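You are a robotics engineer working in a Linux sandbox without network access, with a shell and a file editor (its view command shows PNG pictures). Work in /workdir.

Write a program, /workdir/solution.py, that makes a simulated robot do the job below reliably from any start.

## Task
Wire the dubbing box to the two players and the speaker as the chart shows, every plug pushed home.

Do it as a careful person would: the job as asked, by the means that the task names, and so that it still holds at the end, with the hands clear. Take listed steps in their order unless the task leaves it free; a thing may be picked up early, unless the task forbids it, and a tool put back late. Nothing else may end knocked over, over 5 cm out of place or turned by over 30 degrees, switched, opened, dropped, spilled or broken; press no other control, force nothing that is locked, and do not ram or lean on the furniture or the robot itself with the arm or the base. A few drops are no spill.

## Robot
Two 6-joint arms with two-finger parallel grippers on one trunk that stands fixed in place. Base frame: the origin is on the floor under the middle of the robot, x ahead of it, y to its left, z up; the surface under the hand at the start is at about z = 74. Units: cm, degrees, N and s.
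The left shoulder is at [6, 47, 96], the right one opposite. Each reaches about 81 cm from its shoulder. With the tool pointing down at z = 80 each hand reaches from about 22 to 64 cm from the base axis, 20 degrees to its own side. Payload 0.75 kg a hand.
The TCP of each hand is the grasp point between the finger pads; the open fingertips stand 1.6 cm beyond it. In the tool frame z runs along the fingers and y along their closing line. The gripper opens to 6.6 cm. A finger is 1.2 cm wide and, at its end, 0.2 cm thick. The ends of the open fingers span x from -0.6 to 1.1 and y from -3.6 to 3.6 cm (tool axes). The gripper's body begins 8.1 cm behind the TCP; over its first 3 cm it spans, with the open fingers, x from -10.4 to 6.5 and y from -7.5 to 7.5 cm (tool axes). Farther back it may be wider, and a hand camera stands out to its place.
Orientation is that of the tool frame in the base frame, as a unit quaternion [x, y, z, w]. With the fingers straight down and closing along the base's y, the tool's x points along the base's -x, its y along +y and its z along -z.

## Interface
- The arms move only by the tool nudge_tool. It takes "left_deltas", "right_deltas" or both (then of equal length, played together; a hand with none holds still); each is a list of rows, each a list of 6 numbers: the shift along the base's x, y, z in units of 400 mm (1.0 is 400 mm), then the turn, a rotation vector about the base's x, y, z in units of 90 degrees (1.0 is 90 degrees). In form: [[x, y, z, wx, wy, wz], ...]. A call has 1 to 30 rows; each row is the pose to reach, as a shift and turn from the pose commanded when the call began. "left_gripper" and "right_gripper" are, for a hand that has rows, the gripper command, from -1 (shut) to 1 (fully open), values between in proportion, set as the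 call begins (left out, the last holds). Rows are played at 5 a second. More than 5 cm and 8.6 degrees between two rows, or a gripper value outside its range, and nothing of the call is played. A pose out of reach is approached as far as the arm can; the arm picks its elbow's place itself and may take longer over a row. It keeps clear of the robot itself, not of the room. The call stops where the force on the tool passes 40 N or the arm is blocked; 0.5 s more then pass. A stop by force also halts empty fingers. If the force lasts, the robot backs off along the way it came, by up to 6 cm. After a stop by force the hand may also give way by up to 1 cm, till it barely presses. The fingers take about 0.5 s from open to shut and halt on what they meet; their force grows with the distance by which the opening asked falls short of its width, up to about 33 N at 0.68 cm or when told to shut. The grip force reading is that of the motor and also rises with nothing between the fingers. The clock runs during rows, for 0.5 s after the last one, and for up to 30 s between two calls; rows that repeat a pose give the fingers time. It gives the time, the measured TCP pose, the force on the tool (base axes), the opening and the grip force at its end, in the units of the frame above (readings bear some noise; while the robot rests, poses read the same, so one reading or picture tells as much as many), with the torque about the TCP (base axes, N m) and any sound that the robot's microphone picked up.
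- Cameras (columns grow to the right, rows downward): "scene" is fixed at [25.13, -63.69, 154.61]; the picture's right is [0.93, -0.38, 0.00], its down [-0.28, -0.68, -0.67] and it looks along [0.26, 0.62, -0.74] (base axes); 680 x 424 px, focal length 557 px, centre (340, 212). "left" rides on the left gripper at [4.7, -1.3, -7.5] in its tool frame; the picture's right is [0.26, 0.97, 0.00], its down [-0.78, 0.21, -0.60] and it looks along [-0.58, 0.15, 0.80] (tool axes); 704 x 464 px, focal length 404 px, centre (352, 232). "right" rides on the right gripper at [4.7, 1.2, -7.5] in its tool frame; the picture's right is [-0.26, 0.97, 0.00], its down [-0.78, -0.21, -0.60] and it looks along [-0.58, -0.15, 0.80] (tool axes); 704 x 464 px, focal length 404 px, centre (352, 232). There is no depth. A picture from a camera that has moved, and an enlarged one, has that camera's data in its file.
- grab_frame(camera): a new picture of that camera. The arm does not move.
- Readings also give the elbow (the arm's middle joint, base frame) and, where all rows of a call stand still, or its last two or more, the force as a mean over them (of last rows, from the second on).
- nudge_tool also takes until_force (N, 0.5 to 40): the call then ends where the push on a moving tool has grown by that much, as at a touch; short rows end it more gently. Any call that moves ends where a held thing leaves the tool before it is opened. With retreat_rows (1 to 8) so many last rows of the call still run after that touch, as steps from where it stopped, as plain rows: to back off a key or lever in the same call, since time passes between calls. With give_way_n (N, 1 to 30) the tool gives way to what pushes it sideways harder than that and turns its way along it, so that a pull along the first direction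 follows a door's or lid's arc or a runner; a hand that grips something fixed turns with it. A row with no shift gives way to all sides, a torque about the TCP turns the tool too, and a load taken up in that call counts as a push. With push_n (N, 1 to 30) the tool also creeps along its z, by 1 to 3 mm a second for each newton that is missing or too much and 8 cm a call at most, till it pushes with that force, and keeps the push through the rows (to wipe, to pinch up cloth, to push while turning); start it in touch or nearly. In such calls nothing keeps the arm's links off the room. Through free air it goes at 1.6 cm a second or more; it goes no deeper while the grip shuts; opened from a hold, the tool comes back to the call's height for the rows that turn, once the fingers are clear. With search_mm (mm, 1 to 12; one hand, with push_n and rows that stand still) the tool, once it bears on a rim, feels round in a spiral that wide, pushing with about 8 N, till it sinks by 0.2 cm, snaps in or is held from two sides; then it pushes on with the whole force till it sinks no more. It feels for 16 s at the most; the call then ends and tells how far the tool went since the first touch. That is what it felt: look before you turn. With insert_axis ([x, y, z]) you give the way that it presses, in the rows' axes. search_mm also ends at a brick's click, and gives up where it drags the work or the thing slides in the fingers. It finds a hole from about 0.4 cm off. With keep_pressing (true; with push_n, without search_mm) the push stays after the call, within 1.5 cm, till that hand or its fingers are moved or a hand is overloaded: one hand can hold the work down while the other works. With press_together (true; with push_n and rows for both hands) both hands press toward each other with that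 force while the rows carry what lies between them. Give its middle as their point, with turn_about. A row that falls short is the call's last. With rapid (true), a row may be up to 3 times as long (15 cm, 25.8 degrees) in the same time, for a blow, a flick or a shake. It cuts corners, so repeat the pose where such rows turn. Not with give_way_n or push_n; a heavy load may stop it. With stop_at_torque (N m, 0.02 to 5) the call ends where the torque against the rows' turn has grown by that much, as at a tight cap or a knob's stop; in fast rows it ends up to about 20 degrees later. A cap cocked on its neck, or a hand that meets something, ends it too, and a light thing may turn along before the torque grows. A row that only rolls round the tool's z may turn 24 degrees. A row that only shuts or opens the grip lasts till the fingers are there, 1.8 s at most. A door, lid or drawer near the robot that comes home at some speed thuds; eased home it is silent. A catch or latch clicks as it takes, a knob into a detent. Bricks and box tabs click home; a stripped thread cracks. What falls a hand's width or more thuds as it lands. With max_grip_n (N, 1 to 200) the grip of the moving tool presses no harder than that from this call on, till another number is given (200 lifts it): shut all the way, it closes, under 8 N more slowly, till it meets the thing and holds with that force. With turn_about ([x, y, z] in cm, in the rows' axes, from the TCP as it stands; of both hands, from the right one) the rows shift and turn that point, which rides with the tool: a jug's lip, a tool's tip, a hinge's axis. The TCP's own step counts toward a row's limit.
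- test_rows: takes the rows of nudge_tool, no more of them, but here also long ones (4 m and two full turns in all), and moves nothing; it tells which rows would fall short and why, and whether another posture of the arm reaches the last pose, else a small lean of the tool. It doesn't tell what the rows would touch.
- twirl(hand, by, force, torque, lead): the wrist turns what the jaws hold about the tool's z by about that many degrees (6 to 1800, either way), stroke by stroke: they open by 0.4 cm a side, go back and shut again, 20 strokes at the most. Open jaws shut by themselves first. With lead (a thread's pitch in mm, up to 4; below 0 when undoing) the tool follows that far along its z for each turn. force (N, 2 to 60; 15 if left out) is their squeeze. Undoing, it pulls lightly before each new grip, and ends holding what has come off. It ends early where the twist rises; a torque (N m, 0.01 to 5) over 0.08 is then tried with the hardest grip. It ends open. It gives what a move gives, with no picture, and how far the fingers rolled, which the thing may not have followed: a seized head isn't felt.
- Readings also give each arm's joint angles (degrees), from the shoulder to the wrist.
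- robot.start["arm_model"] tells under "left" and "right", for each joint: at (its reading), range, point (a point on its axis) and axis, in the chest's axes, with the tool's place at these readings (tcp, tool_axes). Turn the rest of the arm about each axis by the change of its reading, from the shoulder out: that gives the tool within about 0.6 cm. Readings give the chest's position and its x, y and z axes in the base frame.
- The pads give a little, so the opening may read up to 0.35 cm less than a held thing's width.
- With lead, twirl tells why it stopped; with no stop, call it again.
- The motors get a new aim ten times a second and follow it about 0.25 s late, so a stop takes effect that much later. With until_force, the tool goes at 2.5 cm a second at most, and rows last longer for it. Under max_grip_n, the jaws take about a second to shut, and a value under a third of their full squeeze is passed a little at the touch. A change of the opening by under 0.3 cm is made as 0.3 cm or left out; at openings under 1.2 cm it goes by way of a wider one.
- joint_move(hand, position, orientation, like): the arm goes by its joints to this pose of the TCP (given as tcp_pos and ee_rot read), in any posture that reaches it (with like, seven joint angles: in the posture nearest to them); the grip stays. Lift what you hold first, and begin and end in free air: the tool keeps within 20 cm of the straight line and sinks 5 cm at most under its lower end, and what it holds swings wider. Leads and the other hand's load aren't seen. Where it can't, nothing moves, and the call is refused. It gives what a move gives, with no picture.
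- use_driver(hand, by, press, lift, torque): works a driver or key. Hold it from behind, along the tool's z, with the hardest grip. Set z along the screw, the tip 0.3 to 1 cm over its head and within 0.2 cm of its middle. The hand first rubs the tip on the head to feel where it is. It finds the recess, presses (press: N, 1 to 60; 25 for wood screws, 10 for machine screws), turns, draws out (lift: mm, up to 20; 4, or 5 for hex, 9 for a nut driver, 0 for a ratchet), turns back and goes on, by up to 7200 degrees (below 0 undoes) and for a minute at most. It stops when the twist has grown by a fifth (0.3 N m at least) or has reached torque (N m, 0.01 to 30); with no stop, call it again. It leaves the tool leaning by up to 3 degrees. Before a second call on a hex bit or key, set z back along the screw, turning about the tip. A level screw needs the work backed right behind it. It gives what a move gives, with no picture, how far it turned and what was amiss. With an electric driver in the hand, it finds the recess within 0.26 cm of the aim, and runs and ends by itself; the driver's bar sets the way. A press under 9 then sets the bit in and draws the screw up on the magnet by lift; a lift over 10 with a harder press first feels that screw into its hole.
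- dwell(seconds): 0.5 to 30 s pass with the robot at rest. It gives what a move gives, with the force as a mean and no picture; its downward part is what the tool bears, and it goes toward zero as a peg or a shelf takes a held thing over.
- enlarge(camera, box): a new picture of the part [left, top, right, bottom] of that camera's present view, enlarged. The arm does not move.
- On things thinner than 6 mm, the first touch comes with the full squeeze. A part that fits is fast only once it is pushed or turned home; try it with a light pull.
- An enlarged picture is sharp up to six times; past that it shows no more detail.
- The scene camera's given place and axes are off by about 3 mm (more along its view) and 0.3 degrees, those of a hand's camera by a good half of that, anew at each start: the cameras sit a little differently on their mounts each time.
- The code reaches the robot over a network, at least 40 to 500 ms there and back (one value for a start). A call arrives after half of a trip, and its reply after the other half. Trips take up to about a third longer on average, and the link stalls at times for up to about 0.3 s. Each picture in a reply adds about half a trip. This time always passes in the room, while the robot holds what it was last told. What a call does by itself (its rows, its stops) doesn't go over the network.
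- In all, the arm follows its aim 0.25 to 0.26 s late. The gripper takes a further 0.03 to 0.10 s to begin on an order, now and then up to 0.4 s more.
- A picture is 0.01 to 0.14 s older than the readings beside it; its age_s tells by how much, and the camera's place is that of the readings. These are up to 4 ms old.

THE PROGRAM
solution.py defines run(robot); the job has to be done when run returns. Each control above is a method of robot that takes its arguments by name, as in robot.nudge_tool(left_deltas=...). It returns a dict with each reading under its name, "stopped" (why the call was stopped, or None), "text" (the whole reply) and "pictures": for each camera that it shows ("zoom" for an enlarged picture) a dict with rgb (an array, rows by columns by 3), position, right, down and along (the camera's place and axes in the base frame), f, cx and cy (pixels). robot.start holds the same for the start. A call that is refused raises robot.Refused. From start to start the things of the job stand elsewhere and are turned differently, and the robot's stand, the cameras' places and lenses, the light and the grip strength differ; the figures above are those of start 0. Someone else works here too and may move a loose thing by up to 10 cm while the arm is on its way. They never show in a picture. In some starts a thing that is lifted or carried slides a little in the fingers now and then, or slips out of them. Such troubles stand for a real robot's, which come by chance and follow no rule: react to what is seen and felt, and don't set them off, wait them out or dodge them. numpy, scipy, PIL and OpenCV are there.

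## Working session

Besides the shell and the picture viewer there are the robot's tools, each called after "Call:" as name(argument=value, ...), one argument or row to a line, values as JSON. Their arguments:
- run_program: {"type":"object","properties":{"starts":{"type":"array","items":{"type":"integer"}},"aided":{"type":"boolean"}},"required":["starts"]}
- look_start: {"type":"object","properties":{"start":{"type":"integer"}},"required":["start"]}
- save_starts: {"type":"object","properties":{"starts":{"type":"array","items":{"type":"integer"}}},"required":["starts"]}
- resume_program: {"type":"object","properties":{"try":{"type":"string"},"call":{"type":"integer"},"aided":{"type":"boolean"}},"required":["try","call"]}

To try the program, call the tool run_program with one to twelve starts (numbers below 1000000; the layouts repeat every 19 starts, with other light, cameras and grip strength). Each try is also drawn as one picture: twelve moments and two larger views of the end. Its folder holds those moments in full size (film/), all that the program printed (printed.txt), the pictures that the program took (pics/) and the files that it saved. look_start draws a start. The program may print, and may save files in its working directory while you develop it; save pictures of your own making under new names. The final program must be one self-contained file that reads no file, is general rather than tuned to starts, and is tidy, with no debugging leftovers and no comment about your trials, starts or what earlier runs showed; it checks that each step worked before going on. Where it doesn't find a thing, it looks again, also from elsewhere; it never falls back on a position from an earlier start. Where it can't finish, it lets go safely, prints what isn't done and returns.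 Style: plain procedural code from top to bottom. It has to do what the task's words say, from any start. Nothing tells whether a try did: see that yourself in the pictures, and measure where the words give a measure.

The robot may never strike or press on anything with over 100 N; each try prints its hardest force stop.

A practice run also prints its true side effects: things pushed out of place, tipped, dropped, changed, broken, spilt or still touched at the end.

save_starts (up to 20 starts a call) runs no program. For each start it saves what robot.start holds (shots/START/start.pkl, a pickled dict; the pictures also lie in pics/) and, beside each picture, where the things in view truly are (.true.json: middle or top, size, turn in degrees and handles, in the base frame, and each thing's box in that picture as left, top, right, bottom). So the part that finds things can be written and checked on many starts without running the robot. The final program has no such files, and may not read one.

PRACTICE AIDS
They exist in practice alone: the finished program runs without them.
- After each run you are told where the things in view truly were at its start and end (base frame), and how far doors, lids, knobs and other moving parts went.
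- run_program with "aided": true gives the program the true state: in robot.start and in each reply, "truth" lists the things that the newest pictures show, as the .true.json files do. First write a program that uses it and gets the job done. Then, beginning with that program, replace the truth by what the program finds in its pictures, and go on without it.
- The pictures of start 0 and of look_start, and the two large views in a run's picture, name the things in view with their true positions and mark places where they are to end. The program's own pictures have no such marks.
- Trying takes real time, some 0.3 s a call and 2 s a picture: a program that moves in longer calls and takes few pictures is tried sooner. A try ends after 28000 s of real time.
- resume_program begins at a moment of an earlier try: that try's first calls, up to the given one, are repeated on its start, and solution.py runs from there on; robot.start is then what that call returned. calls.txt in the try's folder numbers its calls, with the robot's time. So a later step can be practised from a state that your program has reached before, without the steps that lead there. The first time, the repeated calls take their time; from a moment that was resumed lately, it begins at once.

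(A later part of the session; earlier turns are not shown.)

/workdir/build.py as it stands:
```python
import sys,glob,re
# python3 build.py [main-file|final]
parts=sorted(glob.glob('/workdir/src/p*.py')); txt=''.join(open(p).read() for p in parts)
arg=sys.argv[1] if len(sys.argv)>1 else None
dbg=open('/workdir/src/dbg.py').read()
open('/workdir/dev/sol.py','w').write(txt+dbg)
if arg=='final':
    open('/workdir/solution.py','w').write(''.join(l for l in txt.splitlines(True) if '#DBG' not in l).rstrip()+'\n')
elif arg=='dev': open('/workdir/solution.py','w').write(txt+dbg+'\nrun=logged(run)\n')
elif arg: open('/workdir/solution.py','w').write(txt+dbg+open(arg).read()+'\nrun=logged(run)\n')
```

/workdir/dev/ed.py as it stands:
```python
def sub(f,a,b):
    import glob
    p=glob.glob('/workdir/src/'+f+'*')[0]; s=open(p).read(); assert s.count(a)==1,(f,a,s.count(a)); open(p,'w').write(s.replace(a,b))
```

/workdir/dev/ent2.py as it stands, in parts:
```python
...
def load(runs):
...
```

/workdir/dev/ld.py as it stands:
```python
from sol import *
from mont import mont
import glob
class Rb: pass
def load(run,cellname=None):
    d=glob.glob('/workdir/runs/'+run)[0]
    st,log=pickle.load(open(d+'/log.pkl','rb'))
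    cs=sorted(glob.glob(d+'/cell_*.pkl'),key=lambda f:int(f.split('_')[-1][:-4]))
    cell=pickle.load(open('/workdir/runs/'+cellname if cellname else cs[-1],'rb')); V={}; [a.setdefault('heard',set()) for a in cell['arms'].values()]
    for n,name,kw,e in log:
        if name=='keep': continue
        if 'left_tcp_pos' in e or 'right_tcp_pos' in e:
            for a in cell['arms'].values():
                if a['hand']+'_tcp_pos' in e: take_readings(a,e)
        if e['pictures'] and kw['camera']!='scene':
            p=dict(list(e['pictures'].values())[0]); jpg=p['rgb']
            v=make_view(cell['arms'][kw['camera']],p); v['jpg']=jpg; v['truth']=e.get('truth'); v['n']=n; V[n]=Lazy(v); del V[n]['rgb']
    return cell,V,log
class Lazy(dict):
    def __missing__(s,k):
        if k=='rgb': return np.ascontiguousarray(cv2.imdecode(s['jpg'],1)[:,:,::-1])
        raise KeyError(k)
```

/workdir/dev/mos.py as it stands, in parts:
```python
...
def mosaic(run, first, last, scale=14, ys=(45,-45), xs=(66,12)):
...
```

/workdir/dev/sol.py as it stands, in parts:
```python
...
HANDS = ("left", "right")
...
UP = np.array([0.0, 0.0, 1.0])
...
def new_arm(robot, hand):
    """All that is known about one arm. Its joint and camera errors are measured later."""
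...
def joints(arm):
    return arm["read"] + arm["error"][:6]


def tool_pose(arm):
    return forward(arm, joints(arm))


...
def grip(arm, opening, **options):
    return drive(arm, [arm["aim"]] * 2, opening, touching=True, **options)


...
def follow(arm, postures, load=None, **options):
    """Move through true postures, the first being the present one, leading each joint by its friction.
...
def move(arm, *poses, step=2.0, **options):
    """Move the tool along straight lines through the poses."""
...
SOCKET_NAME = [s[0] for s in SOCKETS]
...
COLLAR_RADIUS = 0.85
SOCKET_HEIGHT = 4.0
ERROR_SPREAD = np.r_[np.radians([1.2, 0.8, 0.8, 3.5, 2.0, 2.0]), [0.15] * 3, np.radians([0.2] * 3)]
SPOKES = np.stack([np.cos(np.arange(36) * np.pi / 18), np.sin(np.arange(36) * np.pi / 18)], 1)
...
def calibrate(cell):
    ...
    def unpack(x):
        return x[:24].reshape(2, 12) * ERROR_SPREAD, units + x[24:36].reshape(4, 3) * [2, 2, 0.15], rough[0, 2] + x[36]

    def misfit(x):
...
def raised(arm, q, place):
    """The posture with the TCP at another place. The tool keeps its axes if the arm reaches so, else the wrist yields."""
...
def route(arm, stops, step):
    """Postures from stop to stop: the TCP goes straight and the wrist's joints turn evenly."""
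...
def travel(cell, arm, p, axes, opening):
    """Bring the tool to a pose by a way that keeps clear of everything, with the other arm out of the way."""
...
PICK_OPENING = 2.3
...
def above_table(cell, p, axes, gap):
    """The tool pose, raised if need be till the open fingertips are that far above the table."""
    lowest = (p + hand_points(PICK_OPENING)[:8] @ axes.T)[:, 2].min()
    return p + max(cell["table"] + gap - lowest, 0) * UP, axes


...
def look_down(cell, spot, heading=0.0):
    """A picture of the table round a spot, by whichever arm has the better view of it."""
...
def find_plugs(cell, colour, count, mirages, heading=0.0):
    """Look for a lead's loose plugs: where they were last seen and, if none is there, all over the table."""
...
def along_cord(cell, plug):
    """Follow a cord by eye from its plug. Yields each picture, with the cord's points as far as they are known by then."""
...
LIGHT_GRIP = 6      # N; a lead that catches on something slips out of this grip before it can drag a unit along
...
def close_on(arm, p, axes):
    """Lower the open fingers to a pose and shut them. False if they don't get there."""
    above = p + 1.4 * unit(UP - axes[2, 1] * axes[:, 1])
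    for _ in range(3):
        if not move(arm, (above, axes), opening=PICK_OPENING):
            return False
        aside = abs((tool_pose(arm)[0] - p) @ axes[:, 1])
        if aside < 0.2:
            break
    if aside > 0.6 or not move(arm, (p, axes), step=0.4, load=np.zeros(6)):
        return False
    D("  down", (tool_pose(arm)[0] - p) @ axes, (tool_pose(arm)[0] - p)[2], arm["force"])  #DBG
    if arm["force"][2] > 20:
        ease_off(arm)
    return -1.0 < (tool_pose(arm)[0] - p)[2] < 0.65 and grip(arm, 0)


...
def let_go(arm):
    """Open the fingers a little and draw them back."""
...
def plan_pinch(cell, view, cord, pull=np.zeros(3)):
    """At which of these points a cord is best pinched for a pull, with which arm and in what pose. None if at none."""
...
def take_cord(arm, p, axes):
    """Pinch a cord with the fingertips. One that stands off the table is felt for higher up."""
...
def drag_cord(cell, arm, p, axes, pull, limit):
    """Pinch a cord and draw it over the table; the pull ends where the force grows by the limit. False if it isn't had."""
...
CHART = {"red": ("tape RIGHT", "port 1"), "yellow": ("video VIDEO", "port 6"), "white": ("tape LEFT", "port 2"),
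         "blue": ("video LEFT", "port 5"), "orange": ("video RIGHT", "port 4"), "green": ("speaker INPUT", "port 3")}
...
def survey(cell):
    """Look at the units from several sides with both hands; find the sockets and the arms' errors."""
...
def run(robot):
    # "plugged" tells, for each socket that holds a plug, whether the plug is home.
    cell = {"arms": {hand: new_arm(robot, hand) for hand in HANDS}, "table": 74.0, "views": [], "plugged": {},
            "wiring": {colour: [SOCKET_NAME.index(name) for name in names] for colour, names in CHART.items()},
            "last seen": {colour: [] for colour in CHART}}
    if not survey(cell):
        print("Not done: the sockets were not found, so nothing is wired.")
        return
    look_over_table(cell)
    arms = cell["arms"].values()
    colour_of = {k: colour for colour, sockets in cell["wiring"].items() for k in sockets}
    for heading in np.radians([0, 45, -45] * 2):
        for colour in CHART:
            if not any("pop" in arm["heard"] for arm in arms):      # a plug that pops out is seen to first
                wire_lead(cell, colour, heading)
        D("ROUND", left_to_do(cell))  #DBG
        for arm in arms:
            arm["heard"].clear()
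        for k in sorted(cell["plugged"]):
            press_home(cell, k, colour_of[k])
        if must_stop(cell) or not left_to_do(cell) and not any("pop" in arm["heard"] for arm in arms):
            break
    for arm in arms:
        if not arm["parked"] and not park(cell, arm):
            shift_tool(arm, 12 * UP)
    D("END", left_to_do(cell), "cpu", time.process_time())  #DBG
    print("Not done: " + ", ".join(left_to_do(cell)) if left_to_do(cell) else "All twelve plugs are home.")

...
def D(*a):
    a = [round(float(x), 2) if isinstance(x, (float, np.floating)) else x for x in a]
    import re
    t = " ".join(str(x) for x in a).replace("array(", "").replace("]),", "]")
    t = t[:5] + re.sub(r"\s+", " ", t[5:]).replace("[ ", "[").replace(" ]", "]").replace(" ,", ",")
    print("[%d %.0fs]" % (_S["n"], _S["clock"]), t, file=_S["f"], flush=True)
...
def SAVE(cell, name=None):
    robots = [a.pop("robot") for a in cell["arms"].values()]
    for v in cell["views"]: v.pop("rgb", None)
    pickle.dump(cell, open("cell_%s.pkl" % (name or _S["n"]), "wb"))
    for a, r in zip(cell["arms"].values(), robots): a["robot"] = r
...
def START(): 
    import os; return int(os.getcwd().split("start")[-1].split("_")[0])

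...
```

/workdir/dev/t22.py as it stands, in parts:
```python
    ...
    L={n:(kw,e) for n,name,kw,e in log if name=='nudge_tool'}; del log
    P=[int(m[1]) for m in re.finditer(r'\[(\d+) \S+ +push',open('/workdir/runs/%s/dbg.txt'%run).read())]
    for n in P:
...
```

```bash
cd /workdir; PYTHONPATH=dev python3 - <<'EOF'
from ed import *
sub('p2_','SOCKET_HEIGHT = 4.0\n','TABLE_HEIGHT, SOCKET_HEIGHT = 74.1, 4.0\n')
sub('p2_','''        return x[:24].reshape(2, 12) * ERROR_SPREAD, units + x[24:36].reshape(4, 3) * [2, 2, 0.15], rough[0, 2] + x[36]
''','''        height = TABLE_HEIGHT + SOCKET_HEIGHT + 0.06 * x[36]
        return x[:24].reshape(2, 12) * ERROR_SPREAD, units + x[24:36].reshape(4, 3) * [2, 2, 0.15], height
''')
sub('p7_','''for hand in HANDS}, "table": 74.0, "views": [], "plugged": {},''','''for hand in HANDS}, "table": TABLE_HEIGHT, "views": [], "plugged": {},''')
sub('p5_c','return -1.0 < (tool_pose(arm)[0] - p)[2] < 0.65 and grip(arm, 0)','return -1.0 < (tool_pose(arm)[0] - p)[2] < 0.75 and grip(arm, 0)')
EOF
cat dev/show.py | head -30; python3 - <<'EOF'
import pickle
for r,ns in (('034_start2396',(265,342,378,415,450)),('034_start2415',(287,306,340,357,434,478))):
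    s,log=pickle.load(open('/workdir/runs/%s/log.pkl'%r,'rb'))
    for n in ns: print(r,n,[(x[0],x[1][:4]) for x in log if n-9<=x[0]<=n and x[1] in('grab_frame','enlarge')])
EOF
```

```text
import sys; sys.path.insert(0,'/workdir/dev')
from ld import *
cell,V,log=load(sys.argv[1]); ns=[max(k for k in V if k<=int(a)) for a in sys.argv[4:]]
mont([np.ascontiguousarray(V[n]['rgb'][::-1,::-1,::-1]) for n in ns],'/workdir/view/m.png',int(sys.argv[2]),float(sys.argv[3]),['%d %s'%(n,V[n]['arm']['hand']) for n in ns])
034_start2396 265 [(256, 'grab'), (263, 'enla'), (265, 'enla')]
034_start2396 342 [(335, 'grab'), (340, 'enla'), (342, 'enla')]
034_start2396 378 [(369, 'grab'), (371, 'grab'), (376, 'enla'), (378, 'enla')]
034_start2396 415 [(406, 'grab'), (408, 'grab'), (413, 'enla'), (415, 'enla')]
034_start2396 450 [(441, 'grab'), (443, 'grab'), (448, 'enla'), (450, 'enla')]
034_start2415 287 [(278, 'grab'), (280, 'grab'), (285, 'enla'), (287, 'enla')]
034_start2415 306 [(297, 'grab'), (299, 'grab'), (304, 'enla'), (306, 'enla')]
034_start2415 340 [(332, 'grab'), (338, 'enla'), (340, 'enla')]
034_start2415 357 [(348, 'grab'), (350, 'grab'), (355, 'enla'), (357, 'enla')]
034_start2415 434 [(425, 'grab'), (427, 'grab'), (432, 'enla'), (434, 'enla')]
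034_start2415 478 [(469, 'grab'), (471, 'grab'), (476, 'enla'), (478, 'enla')]
```

```bash
cd /workdir; python3 dev/show.py 034_start2396 5 0.42 256 335 371 408 443 265 342 378 415 450; cp view/m.png view/a.png; python3 dev/show.py 034_start2415 5 0.42 280 299 350 427 471 287 306 357 434 478; python3 -c "
import cv2,numpy as np
cv2.imwrite('view/m.png',np.vstack([cv2.imread('view/a.png'),cv2.imread('view/m.png')]))"
```

```text
(no output)
```

View /workdir/view/m.png

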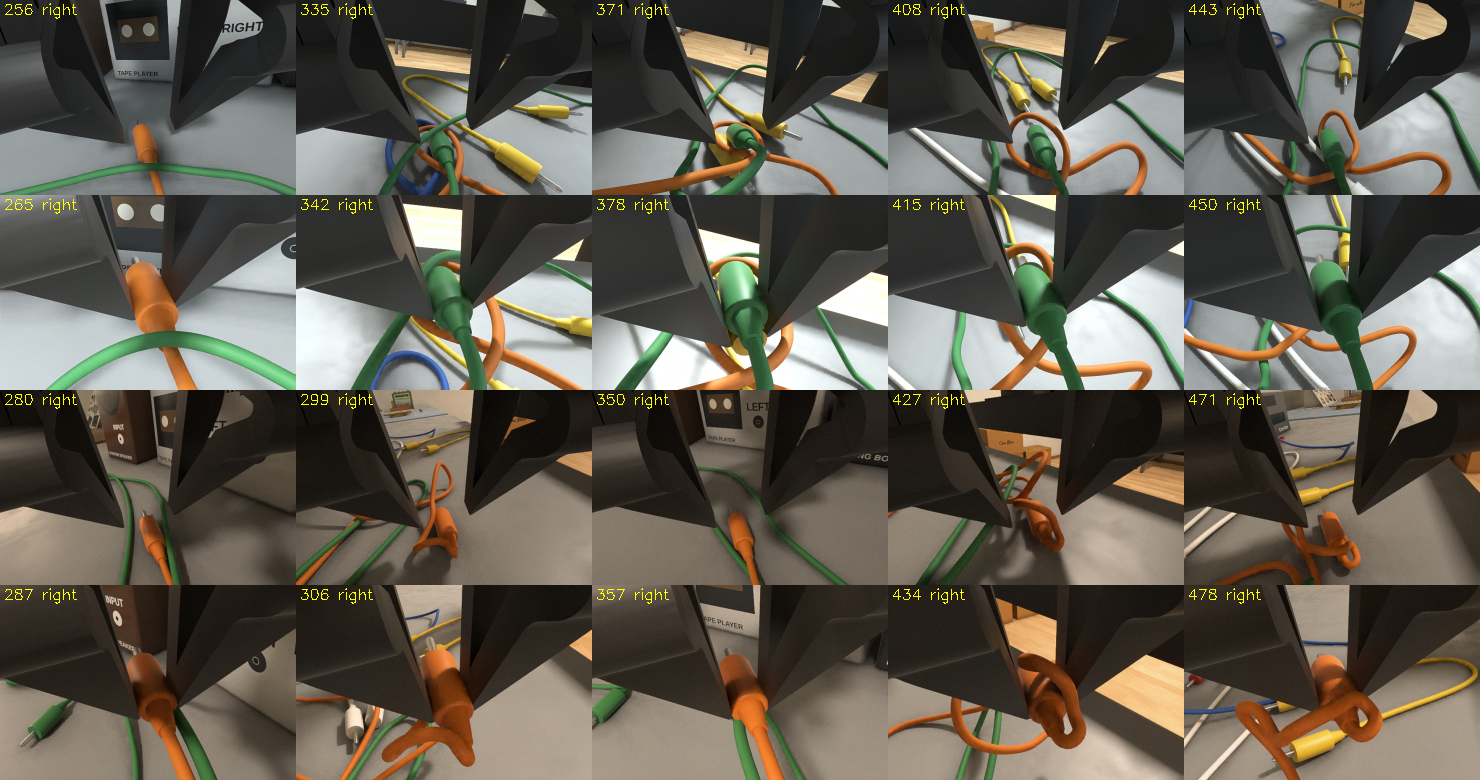

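```bash
cd /workdir; cat > dev/e15.py <<'EOF'

def bight_of(cell, colour, pull):
    plugs = find_plugs(cell, colour, 1, [])
    cord = list(along_cord(cell, plugs[0]))[-1][1]
    bight = np.argmax(np.linalg.norm(cord - cord[0], axis=1))
    view = look_down(cell, cord[bight])
    D("bight", cord[bight], len(cord))
    return plan_pinch(cell, view, cord[max(bight - 3, 0):bight + 4], pull)[1:]


def hoist(cell, arm, p, axes, tops, end):
    travel(cell, arm, p + 2.5 * UP, axes, PICK_OPENING)
    p, axes = above_table(cell, p - UP, axes, -0.3)
    D("taken", take_cord(arm, p, axes), arm["opening"])
    move(arm, (p + 2 * UP, axes), step=1.2, max_grip_n=LIGHT_GRIP)
    q = joints(arm)
    for place in [*tops, end]:
        follow(arm, route(arm, [joints(arm), raised(arm, q, np.array(place, float))], 2.5))
        D("at", tool_pose(arm)[0], arm["opening"])
        arm["robot"].grab_frame(camera="scene")
    let_go(arm)


def run(robot):
    cell = {"arms": {hand: new_arm(robot, hand) for hand in HANDS}, "table": 74.0, "views": [], "plugged": {},
            "wiring": {colour: [SOCKET_NAME.index(name) for name in names] for colour, names in CHART.items()},
            "last seen": {colour: [] for colour in CHART}, "tried": [], "snags": 0}
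    survey(cell)
    cell["last seen"]["green"] = [np.array([28, 17, 74.0])]
    SAVE(cell)
    v = (START() // 19) % 3
    D("VARIANT", v)
    pull = np.array([-3, -31, 0.0])
    arm, p, axes = bight_of(cell, "green", pull)
    if v == 0:
        hoist(cell, arm, p, axes, [(37, -16, 136), (37, -6, 134)], (35, -52, 78))
    elif v == 1:
        hoist(cell, arm, p, axes, [(38, -6, 105), (38, -6, 144)], (35, -52, 78))
    else:
        drag_cord(cell, arm, p, axes, pull, 30)
        cell["last seen"]["orange"] = [np.array([35, 10, 74.0])]
        arm, p, axes = bight_of(cell, "orange", np.zeros(3))
        hoist(cell, arm, p, axes, [(38, p[1] + 10, 98), (40, p[1] + 18, 102)], (41, p[1] + 4, 78))
    D("DONE")
    for y in (16, 2, -12, -26, -42): look_down(cell, np.array([34, y, 74.0]))
    D("END")
EOF
python3 build.py dev/e15.py; python3 -c "print([(s,s%19,s//19%3) for s in range(2472,2472+19*9,19)])"
```

```text
[(2472, 2, 1), (2491, 2, 2), (2510, 2, 0), (2529, 2, 1), (2548, 2, 2), (2567, 2, 0), (2586, 2, 1), (2605, 2, 2), (2624, 2, 0)]
```

Call:
run_program(
  starts=[2472,2491,2510,2529,2548,2567],
)

```text
start 2472: the program ran to its end; ended at 118 s after 71 calls; force stops 0; side effects: none; picture: runs/035_start2472/film.png
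truly, at the start (base frame, cm): green lead middle [32.1, -3.9, 74.4]; green plug middle [24.4, 16.2, 74.6], turned 17.0 degrees; green plug middle [28.2, 17.3, 74.6], turned 17.0 degrees; white lead middle [43.9, -33.5, 74.3]; white plug middle [41.5, -20.3, 74.6], turned 1.0 degrees; white plug middle [43.1, -19.4, 74.6], turned 11.0 degrees; red lead middle [51.4, -47.9, 74.6]; red plug middle [47.8, -39.2, 74.8], turned 26.0 degrees; red plug middle [51.6, -38.4, 74.6], turned 10.0 degrees; yellow lead middle [31.9, -44.1, 74.4]; yellow plug middle [33.8, -34.5, 74.8], turned -15.0 degrees; yellow plug middle [37.7, -36.4, 74.6], turned -27.0 degrees; blue lead middle [38.6, 10.8, 74.4]; blue plug middle [43.5, 24.3, 74.6], turned -29.0 degrees; blue plug middle [47.0, 22.4, 74.6], turned -29.0 degrees; orange lead middle [33.0, 7.9, 74.5]
truly, at the end (base frame, cm): green lead middle [33.3, -43.0, 74.7]; green plug middle [38.5, -24.5, 74.7], turned -44.0 degrees; green plug middle [36.5, -23.7, 74.8], turned -176.0 degrees; white lead middle [43.9, -33.5, 74.3]; white plug middle [41.5, -20.3, 74.6], turned 1.0 degrees; white plug middle [43.1, -19.4, 74.6], turned 11.0 degrees; red lead middle [51.4, -47.9, 74.6]; red plug middle [47.8, -39.2, 74.8], turned 26.0 degrees; red plug middle [51.6, -38.4, 74.6], turned 10.0 degrees; yellow lead middle [31.9, -44.2, 74.4]; yellow plug middle [33.8, -34.5, 74.9], turned -14.0 degrees; yellow plug middle [37.7, -36.4, 74.7], turned -27.0 degrees; blue lead middle [41.1, 5.7, 74.5]; orange lead middle [40.1, 4.7, 74.5]; video player middle [64.5, -53.0, 79.3], turned -90.0 degrees; dubbing box middle [64.5, -23.5, 78.5], turned -90.0 degrees

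start 2491: the program ran to its end; ended at 188 s after 102 calls; force stops 0; side effects: none; picture: runs/035_start2491/film.png
truly, at the start (base frame, cm): green lead middle [32.1, -3.9, 74.4]; green plug middle [24.4, 16.2, 74.6], turned 17.0 degrees; green plug middle [28.2, 17.3, 74.6], turned 17.0 degrees; white lead middle [43.9, -33.5, 74.3]; white plug middle [41.5, -20.3, 74.6], turned 1.0 degrees; white plug middle [43.1, -19.4, 74.6], turned 11.0 degrees; red lead middle [51.4, -47.9, 74.6]; red plug middle [47.8, -39.2, 74.8], turned 26.0 degrees; red plug middle [51.6, -38.4, 74.6], turned 10.0 degrees; yellow lead middle [31.9, -44.1, 74.4]; yellow plug middle [33.8, -34.5, 74.8], turned -15.0 degrees; yellow plug middle [37.7, -36.4, 74.6], turned -27.0 degrees; blue lead middle [38.6, 10.8, 74.4]; blue plug middle [43.5, 24.3, 74.6], turned -29.0 degrees; blue plug middle [47.0, 22.4, 74.6], turned -29.0 degrees; orange lead middle [33.0, 7.9, 74.5]
truly, at the end (base frame, cm): green lead middle [37.8, -25.2, 74.7]; green plug middle [36.3, -4.3, 74.7], turned 167.0 degrees; green plug middle [37.9, -10.9, 74.8], turned -106.0 degrees; white lead middle [43.8, -33.5, 74.3]; white plug middle [41.5, -20.3, 74.6], turned 1.0 degrees; white plug middle [43.0, -19.4, 74.7], turned 11.0 degrees; red lead middle [51.4, -47.9, 74.6]; red plug middle [47.8, -39.2, 74.8], turned 25.0 degrees; red plug middle [51.6, -38.4, 74.6], turned 10.0 degrees; yellow lead middle [31.9, -44.1, 74.5]; yellow plug middle [33.8, -34.4, 74.8], turned -17.0 degrees; yellow plug middle [37.7, -36.4, 74.7], turned -27.0 degrees; blue lead middle [40.5, -6.4, 75.1]; blue plug middle [38.8, 7.2, 74.7], turned -6.0 degrees; blue plug middle [41.7, 7.8, 74.7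], turned -10.0 degrees; orange lead middle [39.0, -13.4, 75.1]

start 2510: the program ran to its end; ended at 117 s after 71 calls; force stops 0; side effects: none; picture: runs/035_start2510/film.png
truly, at the start (base frame, cm): green lead middle [32.1, -3.9, 74.4]; green plug middle [24.3, 16.2, 74.6], turned 17.0 degrees; green plug middle [28.2, 17.3, 74.6], turned 17.0 degrees; white lead middle [43.9, -33.5, 74.3]; white plug middle [41.5, -20.3, 74.6], turned 1.0 degrees; white plug middle [43.1, -19.4, 74.6], turned 11.0 degrees; red lead middle [51.4, -47.9, 74.6]; red plug middle [47.8, -39.2, 74.8], turned 26.0 degrees; red plug middle [51.6, -38.4, 74.6], turned 10.0 degrees; yellow lead middle [31.9, -44.1, 74.4]; yellow plug middle [33.8, -34.5, 74.8], turned -15.0 degrees; yellow plug middle [37.8, -36.4, 74.6], turned -27.0 degrees; blue lead middle [38.6, 10.8, 74.4]; blue plug middle [43.4, 24.3, 74.6], turned -29.0 degrees; blue plug middle [46.9, 22.4, 74.6], turned -29.0 degrees; orange lead middle [33.0, 7.9, 74.5]
truly, at the end (base frame, cm): green lead middle [32.4, -39.3, 74.6]; white lead middle [43.9, -33.5, 74.3]; red lead middle [51.4, -47.9, 74.6]; red plug middle [47.8, -39.2, 74.8], turned 26.0 degrees; red plug middle [51.6, -38.4, 74.6], turned 10.0 degrees; yellow lead middle [31.9, -44.1, 74.4]; yellow plug middle [33.8, -34.5, 74.9], turned -15.0 degrees; yellow plug middle [37.7, -36.3, 74.7], turned -27.0 degrees; blue lead middle [39.3, -6.8, 74.3]; blue plug middle [40.3, 6.2, 74.7], turned -15.0 degrees; blue plug middle [42.9, 7.8, 74.7], turned -20.0 degrees; orange lead middle [40.8, -6.5, 74.7]; orange plug middle [35.7, 10.4, 74.7], turned 179.0 degrees; orange plug middle [38.7, 13.5, 74.7], turned -180.0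 degrees; video player middle [64.5, -53.0, 79.3], turned -90.0 degrees; dubbing box middle [64.5, -23.5, 78.5], turned -90.0 degrees

start 2529: the program ran to its end; ended at 135 s after 71 calls; force stops 0; side effects: none; picture: runs/035_start2529/film.png
truly, at the start (base frame, cm): green lead middle [32.1, -3.9, 74.4]; green plug middle [24.4, 16.2, 74.6], turned 17.0 degrees; green plug middle [28.2, 17.3, 74.6], turned 17.0 degrees; white lead middle [43.9, -33.5, 74.3]; white plug middle [41.5, -20.3, 74.6], turned 1.0 degrees; white plug middle [43.1, -19.4, 74.6], turned 11.0 degrees; red lead middle [51.4, -47.9, 74.6]; red plug middle [47.8, -39.2, 74.8], turned 26.0 degrees; red plug middle [51.6, -38.4, 74.6], turned 10.0 degrees; yellow lead middle [31.9, -44.1, 74.4]; yellow plug middle [33.8, -34.5, 74.8], turned -15.0 degrees; yellow plug middle [37.7, -36.4, 74.6], turned -27.0 degrees; blue lead middle [38.6, 10.8, 74.4]; blue plug middle [43.5, 24.3, 74.6], turned -29.0 degrees; blue plug middle [47.0, 22.4, 74.6], turned -29.0 degrees; orange lead middle [33.0, 7.9, 74.5]
truly, at the end (base frame, cm): green lead middle [35.6, -45.2, 74.4]; green plug middle [34.9, -25.4, 74.7], turned 25.0 degrees; green plug middle [37.8, -27.5, 74.7], turned 15.0 degrees; white lead middle [43.9, -33.5, 74.3]; white plug middle [41.5, -20.3, 74.6], turned 1.0 degrees; white plug middle [43.1, -19.4, 74.6], turned 11.0 degrees; red lead middle [51.4, -47.9, 74.6]; red plug middle [47.8, -39.2, 74.8], turned 26.0 degrees; red plug middle [51.6, -38.4, 74.6], turned 10.0 degrees; yellow lead middle [31.9, -44.2, 74.4]; yellow plug middle [33.8, -34.5, 74.9], turned -15.0 degrees; yellow plug middle [37.6, -36.4, 74.7], turned -26.0 degrees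; blue lead middle [40.7, 5.5, 74.5]; blue plug middle [40.5, 19.0, 74.7], turned 179.0 degrees; blue plug middle [44.8, 19.6, 74.7], turned 171.0 degrees; orange lead middle [39.6, 5.0, 74.5]

start 2548: the program ran to its end; ended at 161 s after 102 calls; force stops 0; side effects: none; picture: runs/035_start2548/film.png
truly, at the start (base frame, cm): green lead middle [32.1, -3.9, 74.4]; green plug middle [24.3, 16.2, 74.6], turned 17.0 degrees; green plug middle [28.2, 17.3, 74.6], turned 17.0 degrees; white lead middle [43.9, -33.5, 74.3]; white plug middle [41.5, -20.3, 74.6], turned 1.0 degrees; white plug middle [43.1, -19.4, 74.6], turned 11.0 degrees; red lead middle [51.4, -47.9, 74.6]; red plug middle [47.8, -39.2, 74.8], turned 26.0 degrees; red plug middle [51.6, -38.4, 74.6], turned 10.0 degrees; yellow lead middle [31.9, -44.1, 74.4]; yellow plug middle [33.8, -34.5, 74.8], turned -15.0 degrees; yellow plug middle [37.8, -36.4, 74.6], turned -27.0 degrees; blue lead middle [38.6, 10.8, 74.4]; blue plug middle [43.4, 24.3, 74.6], turned -29.0 degrees; blue plug middle [46.9, 22.4, 74.6], turned -29.0 degrees; orange lead middle [33.0, 7.9, 74.5]
truly, at the end (base frame, cm): green lead middle [37.8, -22.9, 75.4]; green plug middle [36.6, -3.2, 74.8], turned 176.0 degrees; green plug middle [35.9, -8.8, 75.2], turned -3.0 degrees; white lead middle [43.9, -33.5, 74.3]; white plug middle [41.5, -20.3, 74.7], turned 1.0 degrees; white plug middle [43.0, -19.4, 74.7], turned 11.0 degrees; red lead middle [51.4, -47.9, 74.6]; red plug middle [47.8, -39.2, 74.8], turned 26.0 degrees; red plug middle [51.6, -38.4, 74.6], turned 10.0 degrees; yellow lead middle [32.0, -44.0, 74.4]; yellow plug middle [33.9, -34.2, 74.8], turned -15.0 degrees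; yellow plug middle [37.8, -36.3, 74.7], turned -27.0 degrees; blue lead middle [38.4, -5.2, 75.1]; blue plug middle [38.7, 9.0, 74.6], turned -1.0 degrees; blue plug middle [41.4, 7.9, 74.7], turned -8.0 degrees; orange lead middle [37.9, -12.7, 75.1]

start 2567: the program ran to its end; ended at 113 s after 71 calls; force stops 0; side effects: none; picture: runs/035_start2567/film.png
truly, at the start (base frame, cm): green lead middle [32.1, -3.9, 74.4]; green plug middle [24.3, 16.2, 74.6], turned 17.0 degrees; green plug middle [28.2, 17.3, 74.6], turned 17.0 degrees; white lead middle [43.9, -33.5, 74.3]; white plug middle [41.5, -20.3, 74.6], turned 1.0 degrees; white plug middle [43.1, -19.4, 74.6], turned 11.0 degrees; red lead middle [51.4, -47.9, 74.6]; red plug middle [47.8, -39.2, 74.8], turned 26.0 degrees; red plug middle [51.6, -38.4, 74.6], turned 10.0 degrees; yellow lead middle [31.9, -44.1, 74.4]; yellow plug middle [33.8, -34.5, 74.8], turned -15.0 degrees; yellow plug middle [37.8, -36.4, 74.6], turned -27.0 degrees; blue lead middle [38.6, 10.8, 74.4]; blue plug middle [43.4, 24.3, 74.6], turned -29.0 degrees; blue plug middle [46.9, 22.4, 74.6], turned -29.0 degrees; orange lead middle [33.0, 7.9, 74.5]
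truly, at the end (base frame, cm): green lead middle [33.1, -40.4, 74.7]; green plug middle [37.4, -21.8, 75.0], turned 168.0 degrees; green plug middle [38.8, -19.1, 74.7], turned 168.0 degrees; white lead middle [43.9, -33.5, 74.3]; white plug middle [41.5, -20.3, 74.6], turned 1.0 degrees; white plug middle [43.1, -19.4, 74.6], turned 11.0 degrees; red lead middle [51.4, -47.9, 74.6]; red plug middle [47.8, -39.2, 74.8], turned 26.0 degrees; red plug middle [51.6, -38.4, 74.6], turned 10.0 degrees; yellow lead middle [31.9, -44.1, 74.4]; yellow plug middle [33.8, -34.5, 74.9], turned -14.0 degrees; yellow plug middle [37.7, -36.3, 74.7], turned -27.0 degrees; blue lead middle [39.6, -6.7, 74.4]; blue plug middle [40.2, 6.5, 74.7], turned -15.0 degrees; blue plug middle [42.9, 8.0, 74.7], turned -18.0 degrees; orange lead middle [37.3, -7.1, 74.4]
```

```bash
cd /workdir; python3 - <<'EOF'
import sys; sys.path.insert(0,'dev')
from mos import *
T=[]
for s in (2510,2567,2472,2529,2491,2548):
    r='035_start%d'%s; n=[int(l[1:].split()[0]) for l in open('runs/%s/dbg.txt'%r) if 'DONE' in l][0]
    im=mosaic(r,n,999,9,(28,-58),(54,20)); cv2.putText(im,'%d v%d'%(s,s//19%3),(620,295),0,0.7,(255,0,255),2); T.append(im)
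cv2.imwrite('view/m.png',np.vstack([np.hstack(T[i:i+2]) for i in (0,2,4)])[:,:,::-1])
EOF
grep -h "thud\| at " runs/035_start2472/dbg.txt runs/035_start2529/dbg.txt runs/035_start2510/dbg.txt| cut -c1-100
```

```text
[51 82s] at [ 38.58 -5.68 104.22] 0.34
[53 87s] at [ 38.87 -5. 142.28] 0.34
[56 95s] at [ 34.23 -51.61 78.29] 0.34
[51 94s] at [ 38.6 -5.45 104.37] 0.34
[53 99s] at [ 38.99 -5.11 142.33] 0.34
[56 108s] at [ 33.97 -51.54 78.24] 0.34
[51 85s] at [ 38.29 -15.11 135.35] 0.34
[53 87s] at [ 37.53 -4.87 132.61] 0.34
[56 95s] at [ 33.97 -52.42 78.79] 0.34
```

View /workdir/view/m.png

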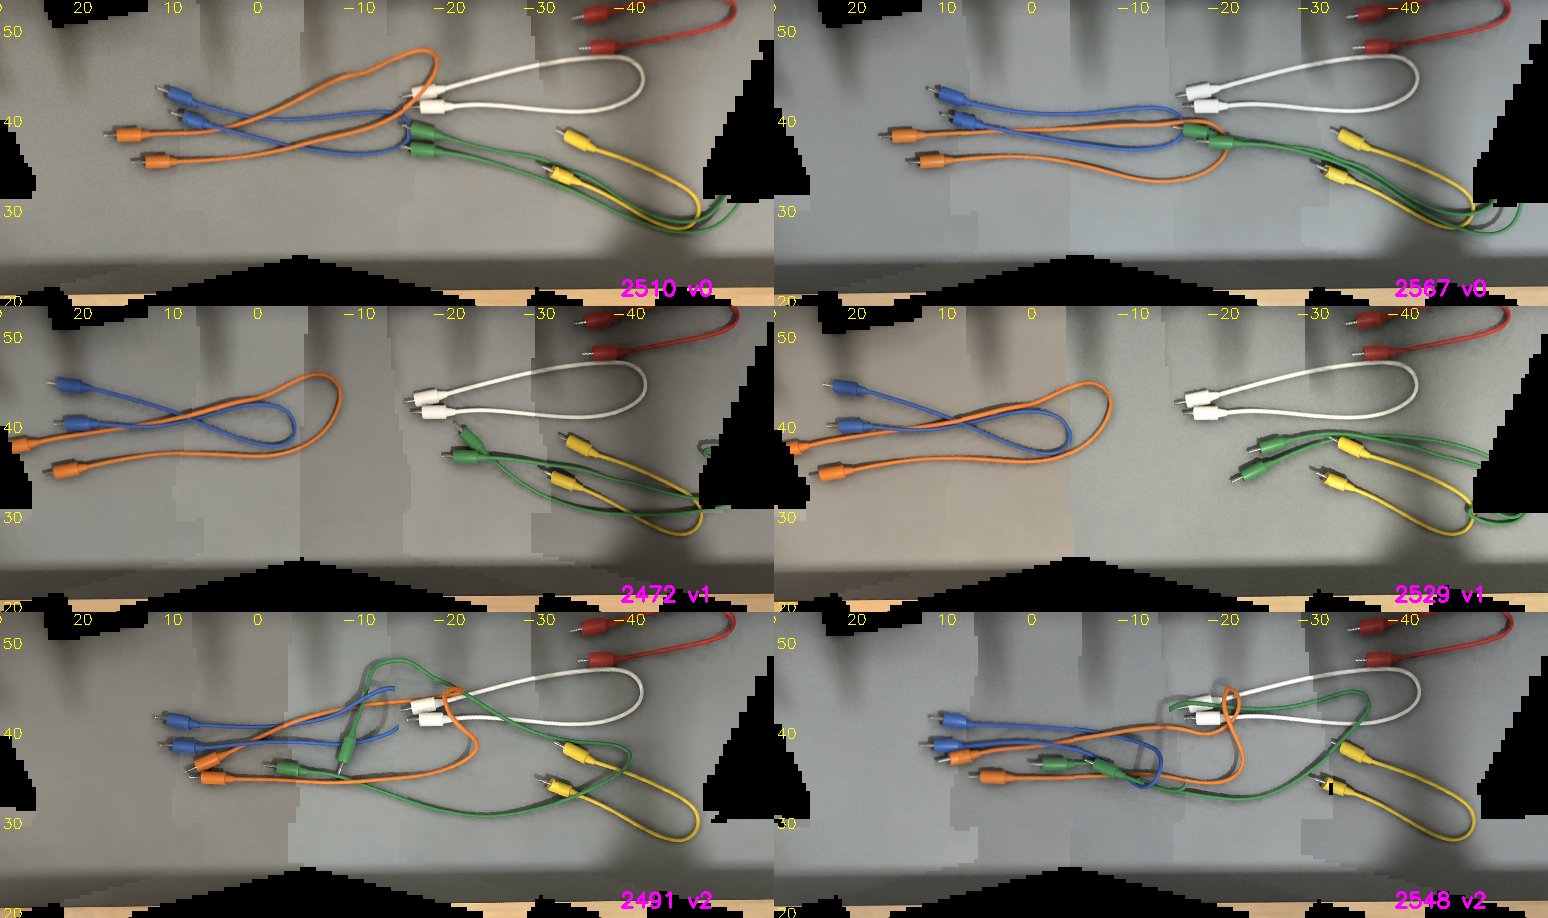

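```bash
cd /workdir; sed -n '/^def clearance/,/^def measure_collar/p' src/p2_sockets.py; cat dev/e9.py
```

```text
def clearance(cell, points):
    """How far in front of the nearest panel the points are; negative behind the panels."""
    offset = np.asarray(points)[..., None, :2] - cell["units"][:, :2]
    cos, sin = np.cos(cell["units"][:, 2]), np.sin(cell["units"][:, 2])
    before = -offset[..., 0] * cos - offset[..., 1] * sin
    along = offset[..., 1] * cos - offset[..., 0] * sin
    beside = np.maximum(np.maximum(along - UNIT_LEFT, UNIT_RIGHT - along), 0)
    return np.where(beside > 0, np.hypot(np.maximum(before, 0), beside), before).min(-1)


def table_corner(cell):
    """The x of the table's near edge and the y of its left one."""
    return cell["units"][2, :2] + TABLE_CORNER


def measure_collar(view, place, heading, shade, reach=0.8):

def run(robot):
    global TIME_LIMIT
    TIME_LIMIT = 800
    cell = {"arms": {hand: new_arm(robot, hand) for hand in HANDS}, "table": 74.0, "views": [], "plugged": {},
            "wiring": {colour: [SOCKET_NAME.index(name) for name in names] for colour, names in CHART.items()},
            "last seen": {colour: [] for colour in CHART}}
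    survey(cell)
    look_over_table(cell)
    colour = {191: "orange", 194: "orange", 200: "white", 4: "white", 6: "blue"}.get(START(), "green")
    both = cell["wiring"][colour]
    if START() not in (198, 203, 27):
        cell["wiring"][colour] = both[:1] if START() in (190, 196) else both[1:]
        wire_lead(cell, colour, 0.0)
        k = cell["wiring"][colour][0]
        cell["wiring"][colour] = both
        rest = [j for j in both if j != k]
        plan = confirm(cell, plan_move(cell, find_plugs(cell, colour, 1, []), rest), rest)
        arm = plan["arm"]
        if pick_up(cell, arm, plan["plug"], *plan["grasp"]):
            y = np.clip(cell["sockets"][k][1], -22, 22)
            D("DROP", go_round(cell, arm, np.array([table_corner(cell)[0] - 2.2, y, 90]), tool_frame(-arm["side"] * np.pi / 2, 0.0), 0))
            grip(arm, 6)
            robot.dwell(seconds=2)
            let_go(arm)
    wire_lead(cell, colour, 0.0)
    D("END", cell["plugged"])
```

```bash
cd /workdir && ls && wc -l src/*.py && cat dev/e15.py
```

```text
build.py
dev
pics
runs
shots
solution.py
src
src_v1
src_v2
src_v3
src_v4
src_v5
src_v6
start0
view
    53 src/dbg.py
   297 src/p1_arm.py
   270 src/p2_sockets.py
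   173 src/p3_room.py
   332 src/p4_plugs.py
   127 src/p5_a_planning.py
   120 src/p5_b_searching.py
   229 src/p5_c_handling.py
   203 src/p6_plugging.py
   146 src/p7_job.py
  1950 total

def bight_of(cell, colour, pull):
    plugs = find_plugs(cell, colour, 1, [])
    cord = list(along_cord(cell, plugs[0]))[-1][1]
    bight = np.argmax(np.linalg.norm(cord - cord[0], axis=1))
    view = look_down(cell, cord[bight])
    D("bight", cord[bight], len(cord))
    return plan_pinch(cell, view, cord[max(bight - 3, 0):bight + 4], pull)[1:]


def hoist(cell, arm, p, axes, tops, end):
    travel(cell, arm, p + 2.5 * UP, axes, PICK_OPENING)
    p, axes = above_table(cell, p - UP, axes, -0.3)
    D("taken", take_cord(arm, p, axes), arm["opening"])
    move(arm, (p + 2 * UP, axes), step=1.2, max_grip_n=LIGHT_GRIP)
    q = joints(arm)
    for place in [*tops, end]:
        follow(arm, route(arm, [joints(arm), raised(arm, q, np.array(place, float))], 2.5))
        D("at", tool_pose(arm)[0], arm["opening"])
        arm["robot"].grab_frame(camera="scene")
    let_go(arm)


def run(robot):
    cell = {"arms": {hand: new_arm(robot, hand) for hand in HANDS}, "table": 74.0, "views": [], "plugged": {},
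            "wiring": {colour: [SOCKET_NAME.index(name) for name in names] for colour, names in CHART.items()},
            "last seen": {colour: [] for colour in CHART}, "tried": [], "snags": 0}
    survey(cell)
    cell["last seen"]["green"] = [np.array([28, 17, 74.0])]
    SAVE(cell)
    v = (START() // 19) % 3
    D("VARIANT", v)
    pull = np.array([-3, -31, 0.0])
    arm, p, axes = bight_of(cell, "green", pull)
    if v == 0:
        hoist(cell, arm, p, axes, [(37, -16, 136), (37, -6, 134)], (35, -52, 78))
    elif v == 1:
        hoist(cell, arm, p, axes, [(38, -6, 105), (38, -6, 144)], (35, -52, 78))
    else:
        drag_cord(cell, arm, p, axes, pull, 30)
        cell["last seen"]["orange"] = [np.array([35, 10, 74.0])]
        arm, p, axes = bight_of(cell, "orange", np.zeros(3))
        hoist(cell, arm, p, axes, [(38, p[1] + 10, 98), (40, p[1] + 18, 102)], (41, p[1] + 4, 78))
    D("DONE")
    for y in (16, 2, -12, -26, -42): look_down(cell, np.array([34, y, 74.0]))
    D("END")
```

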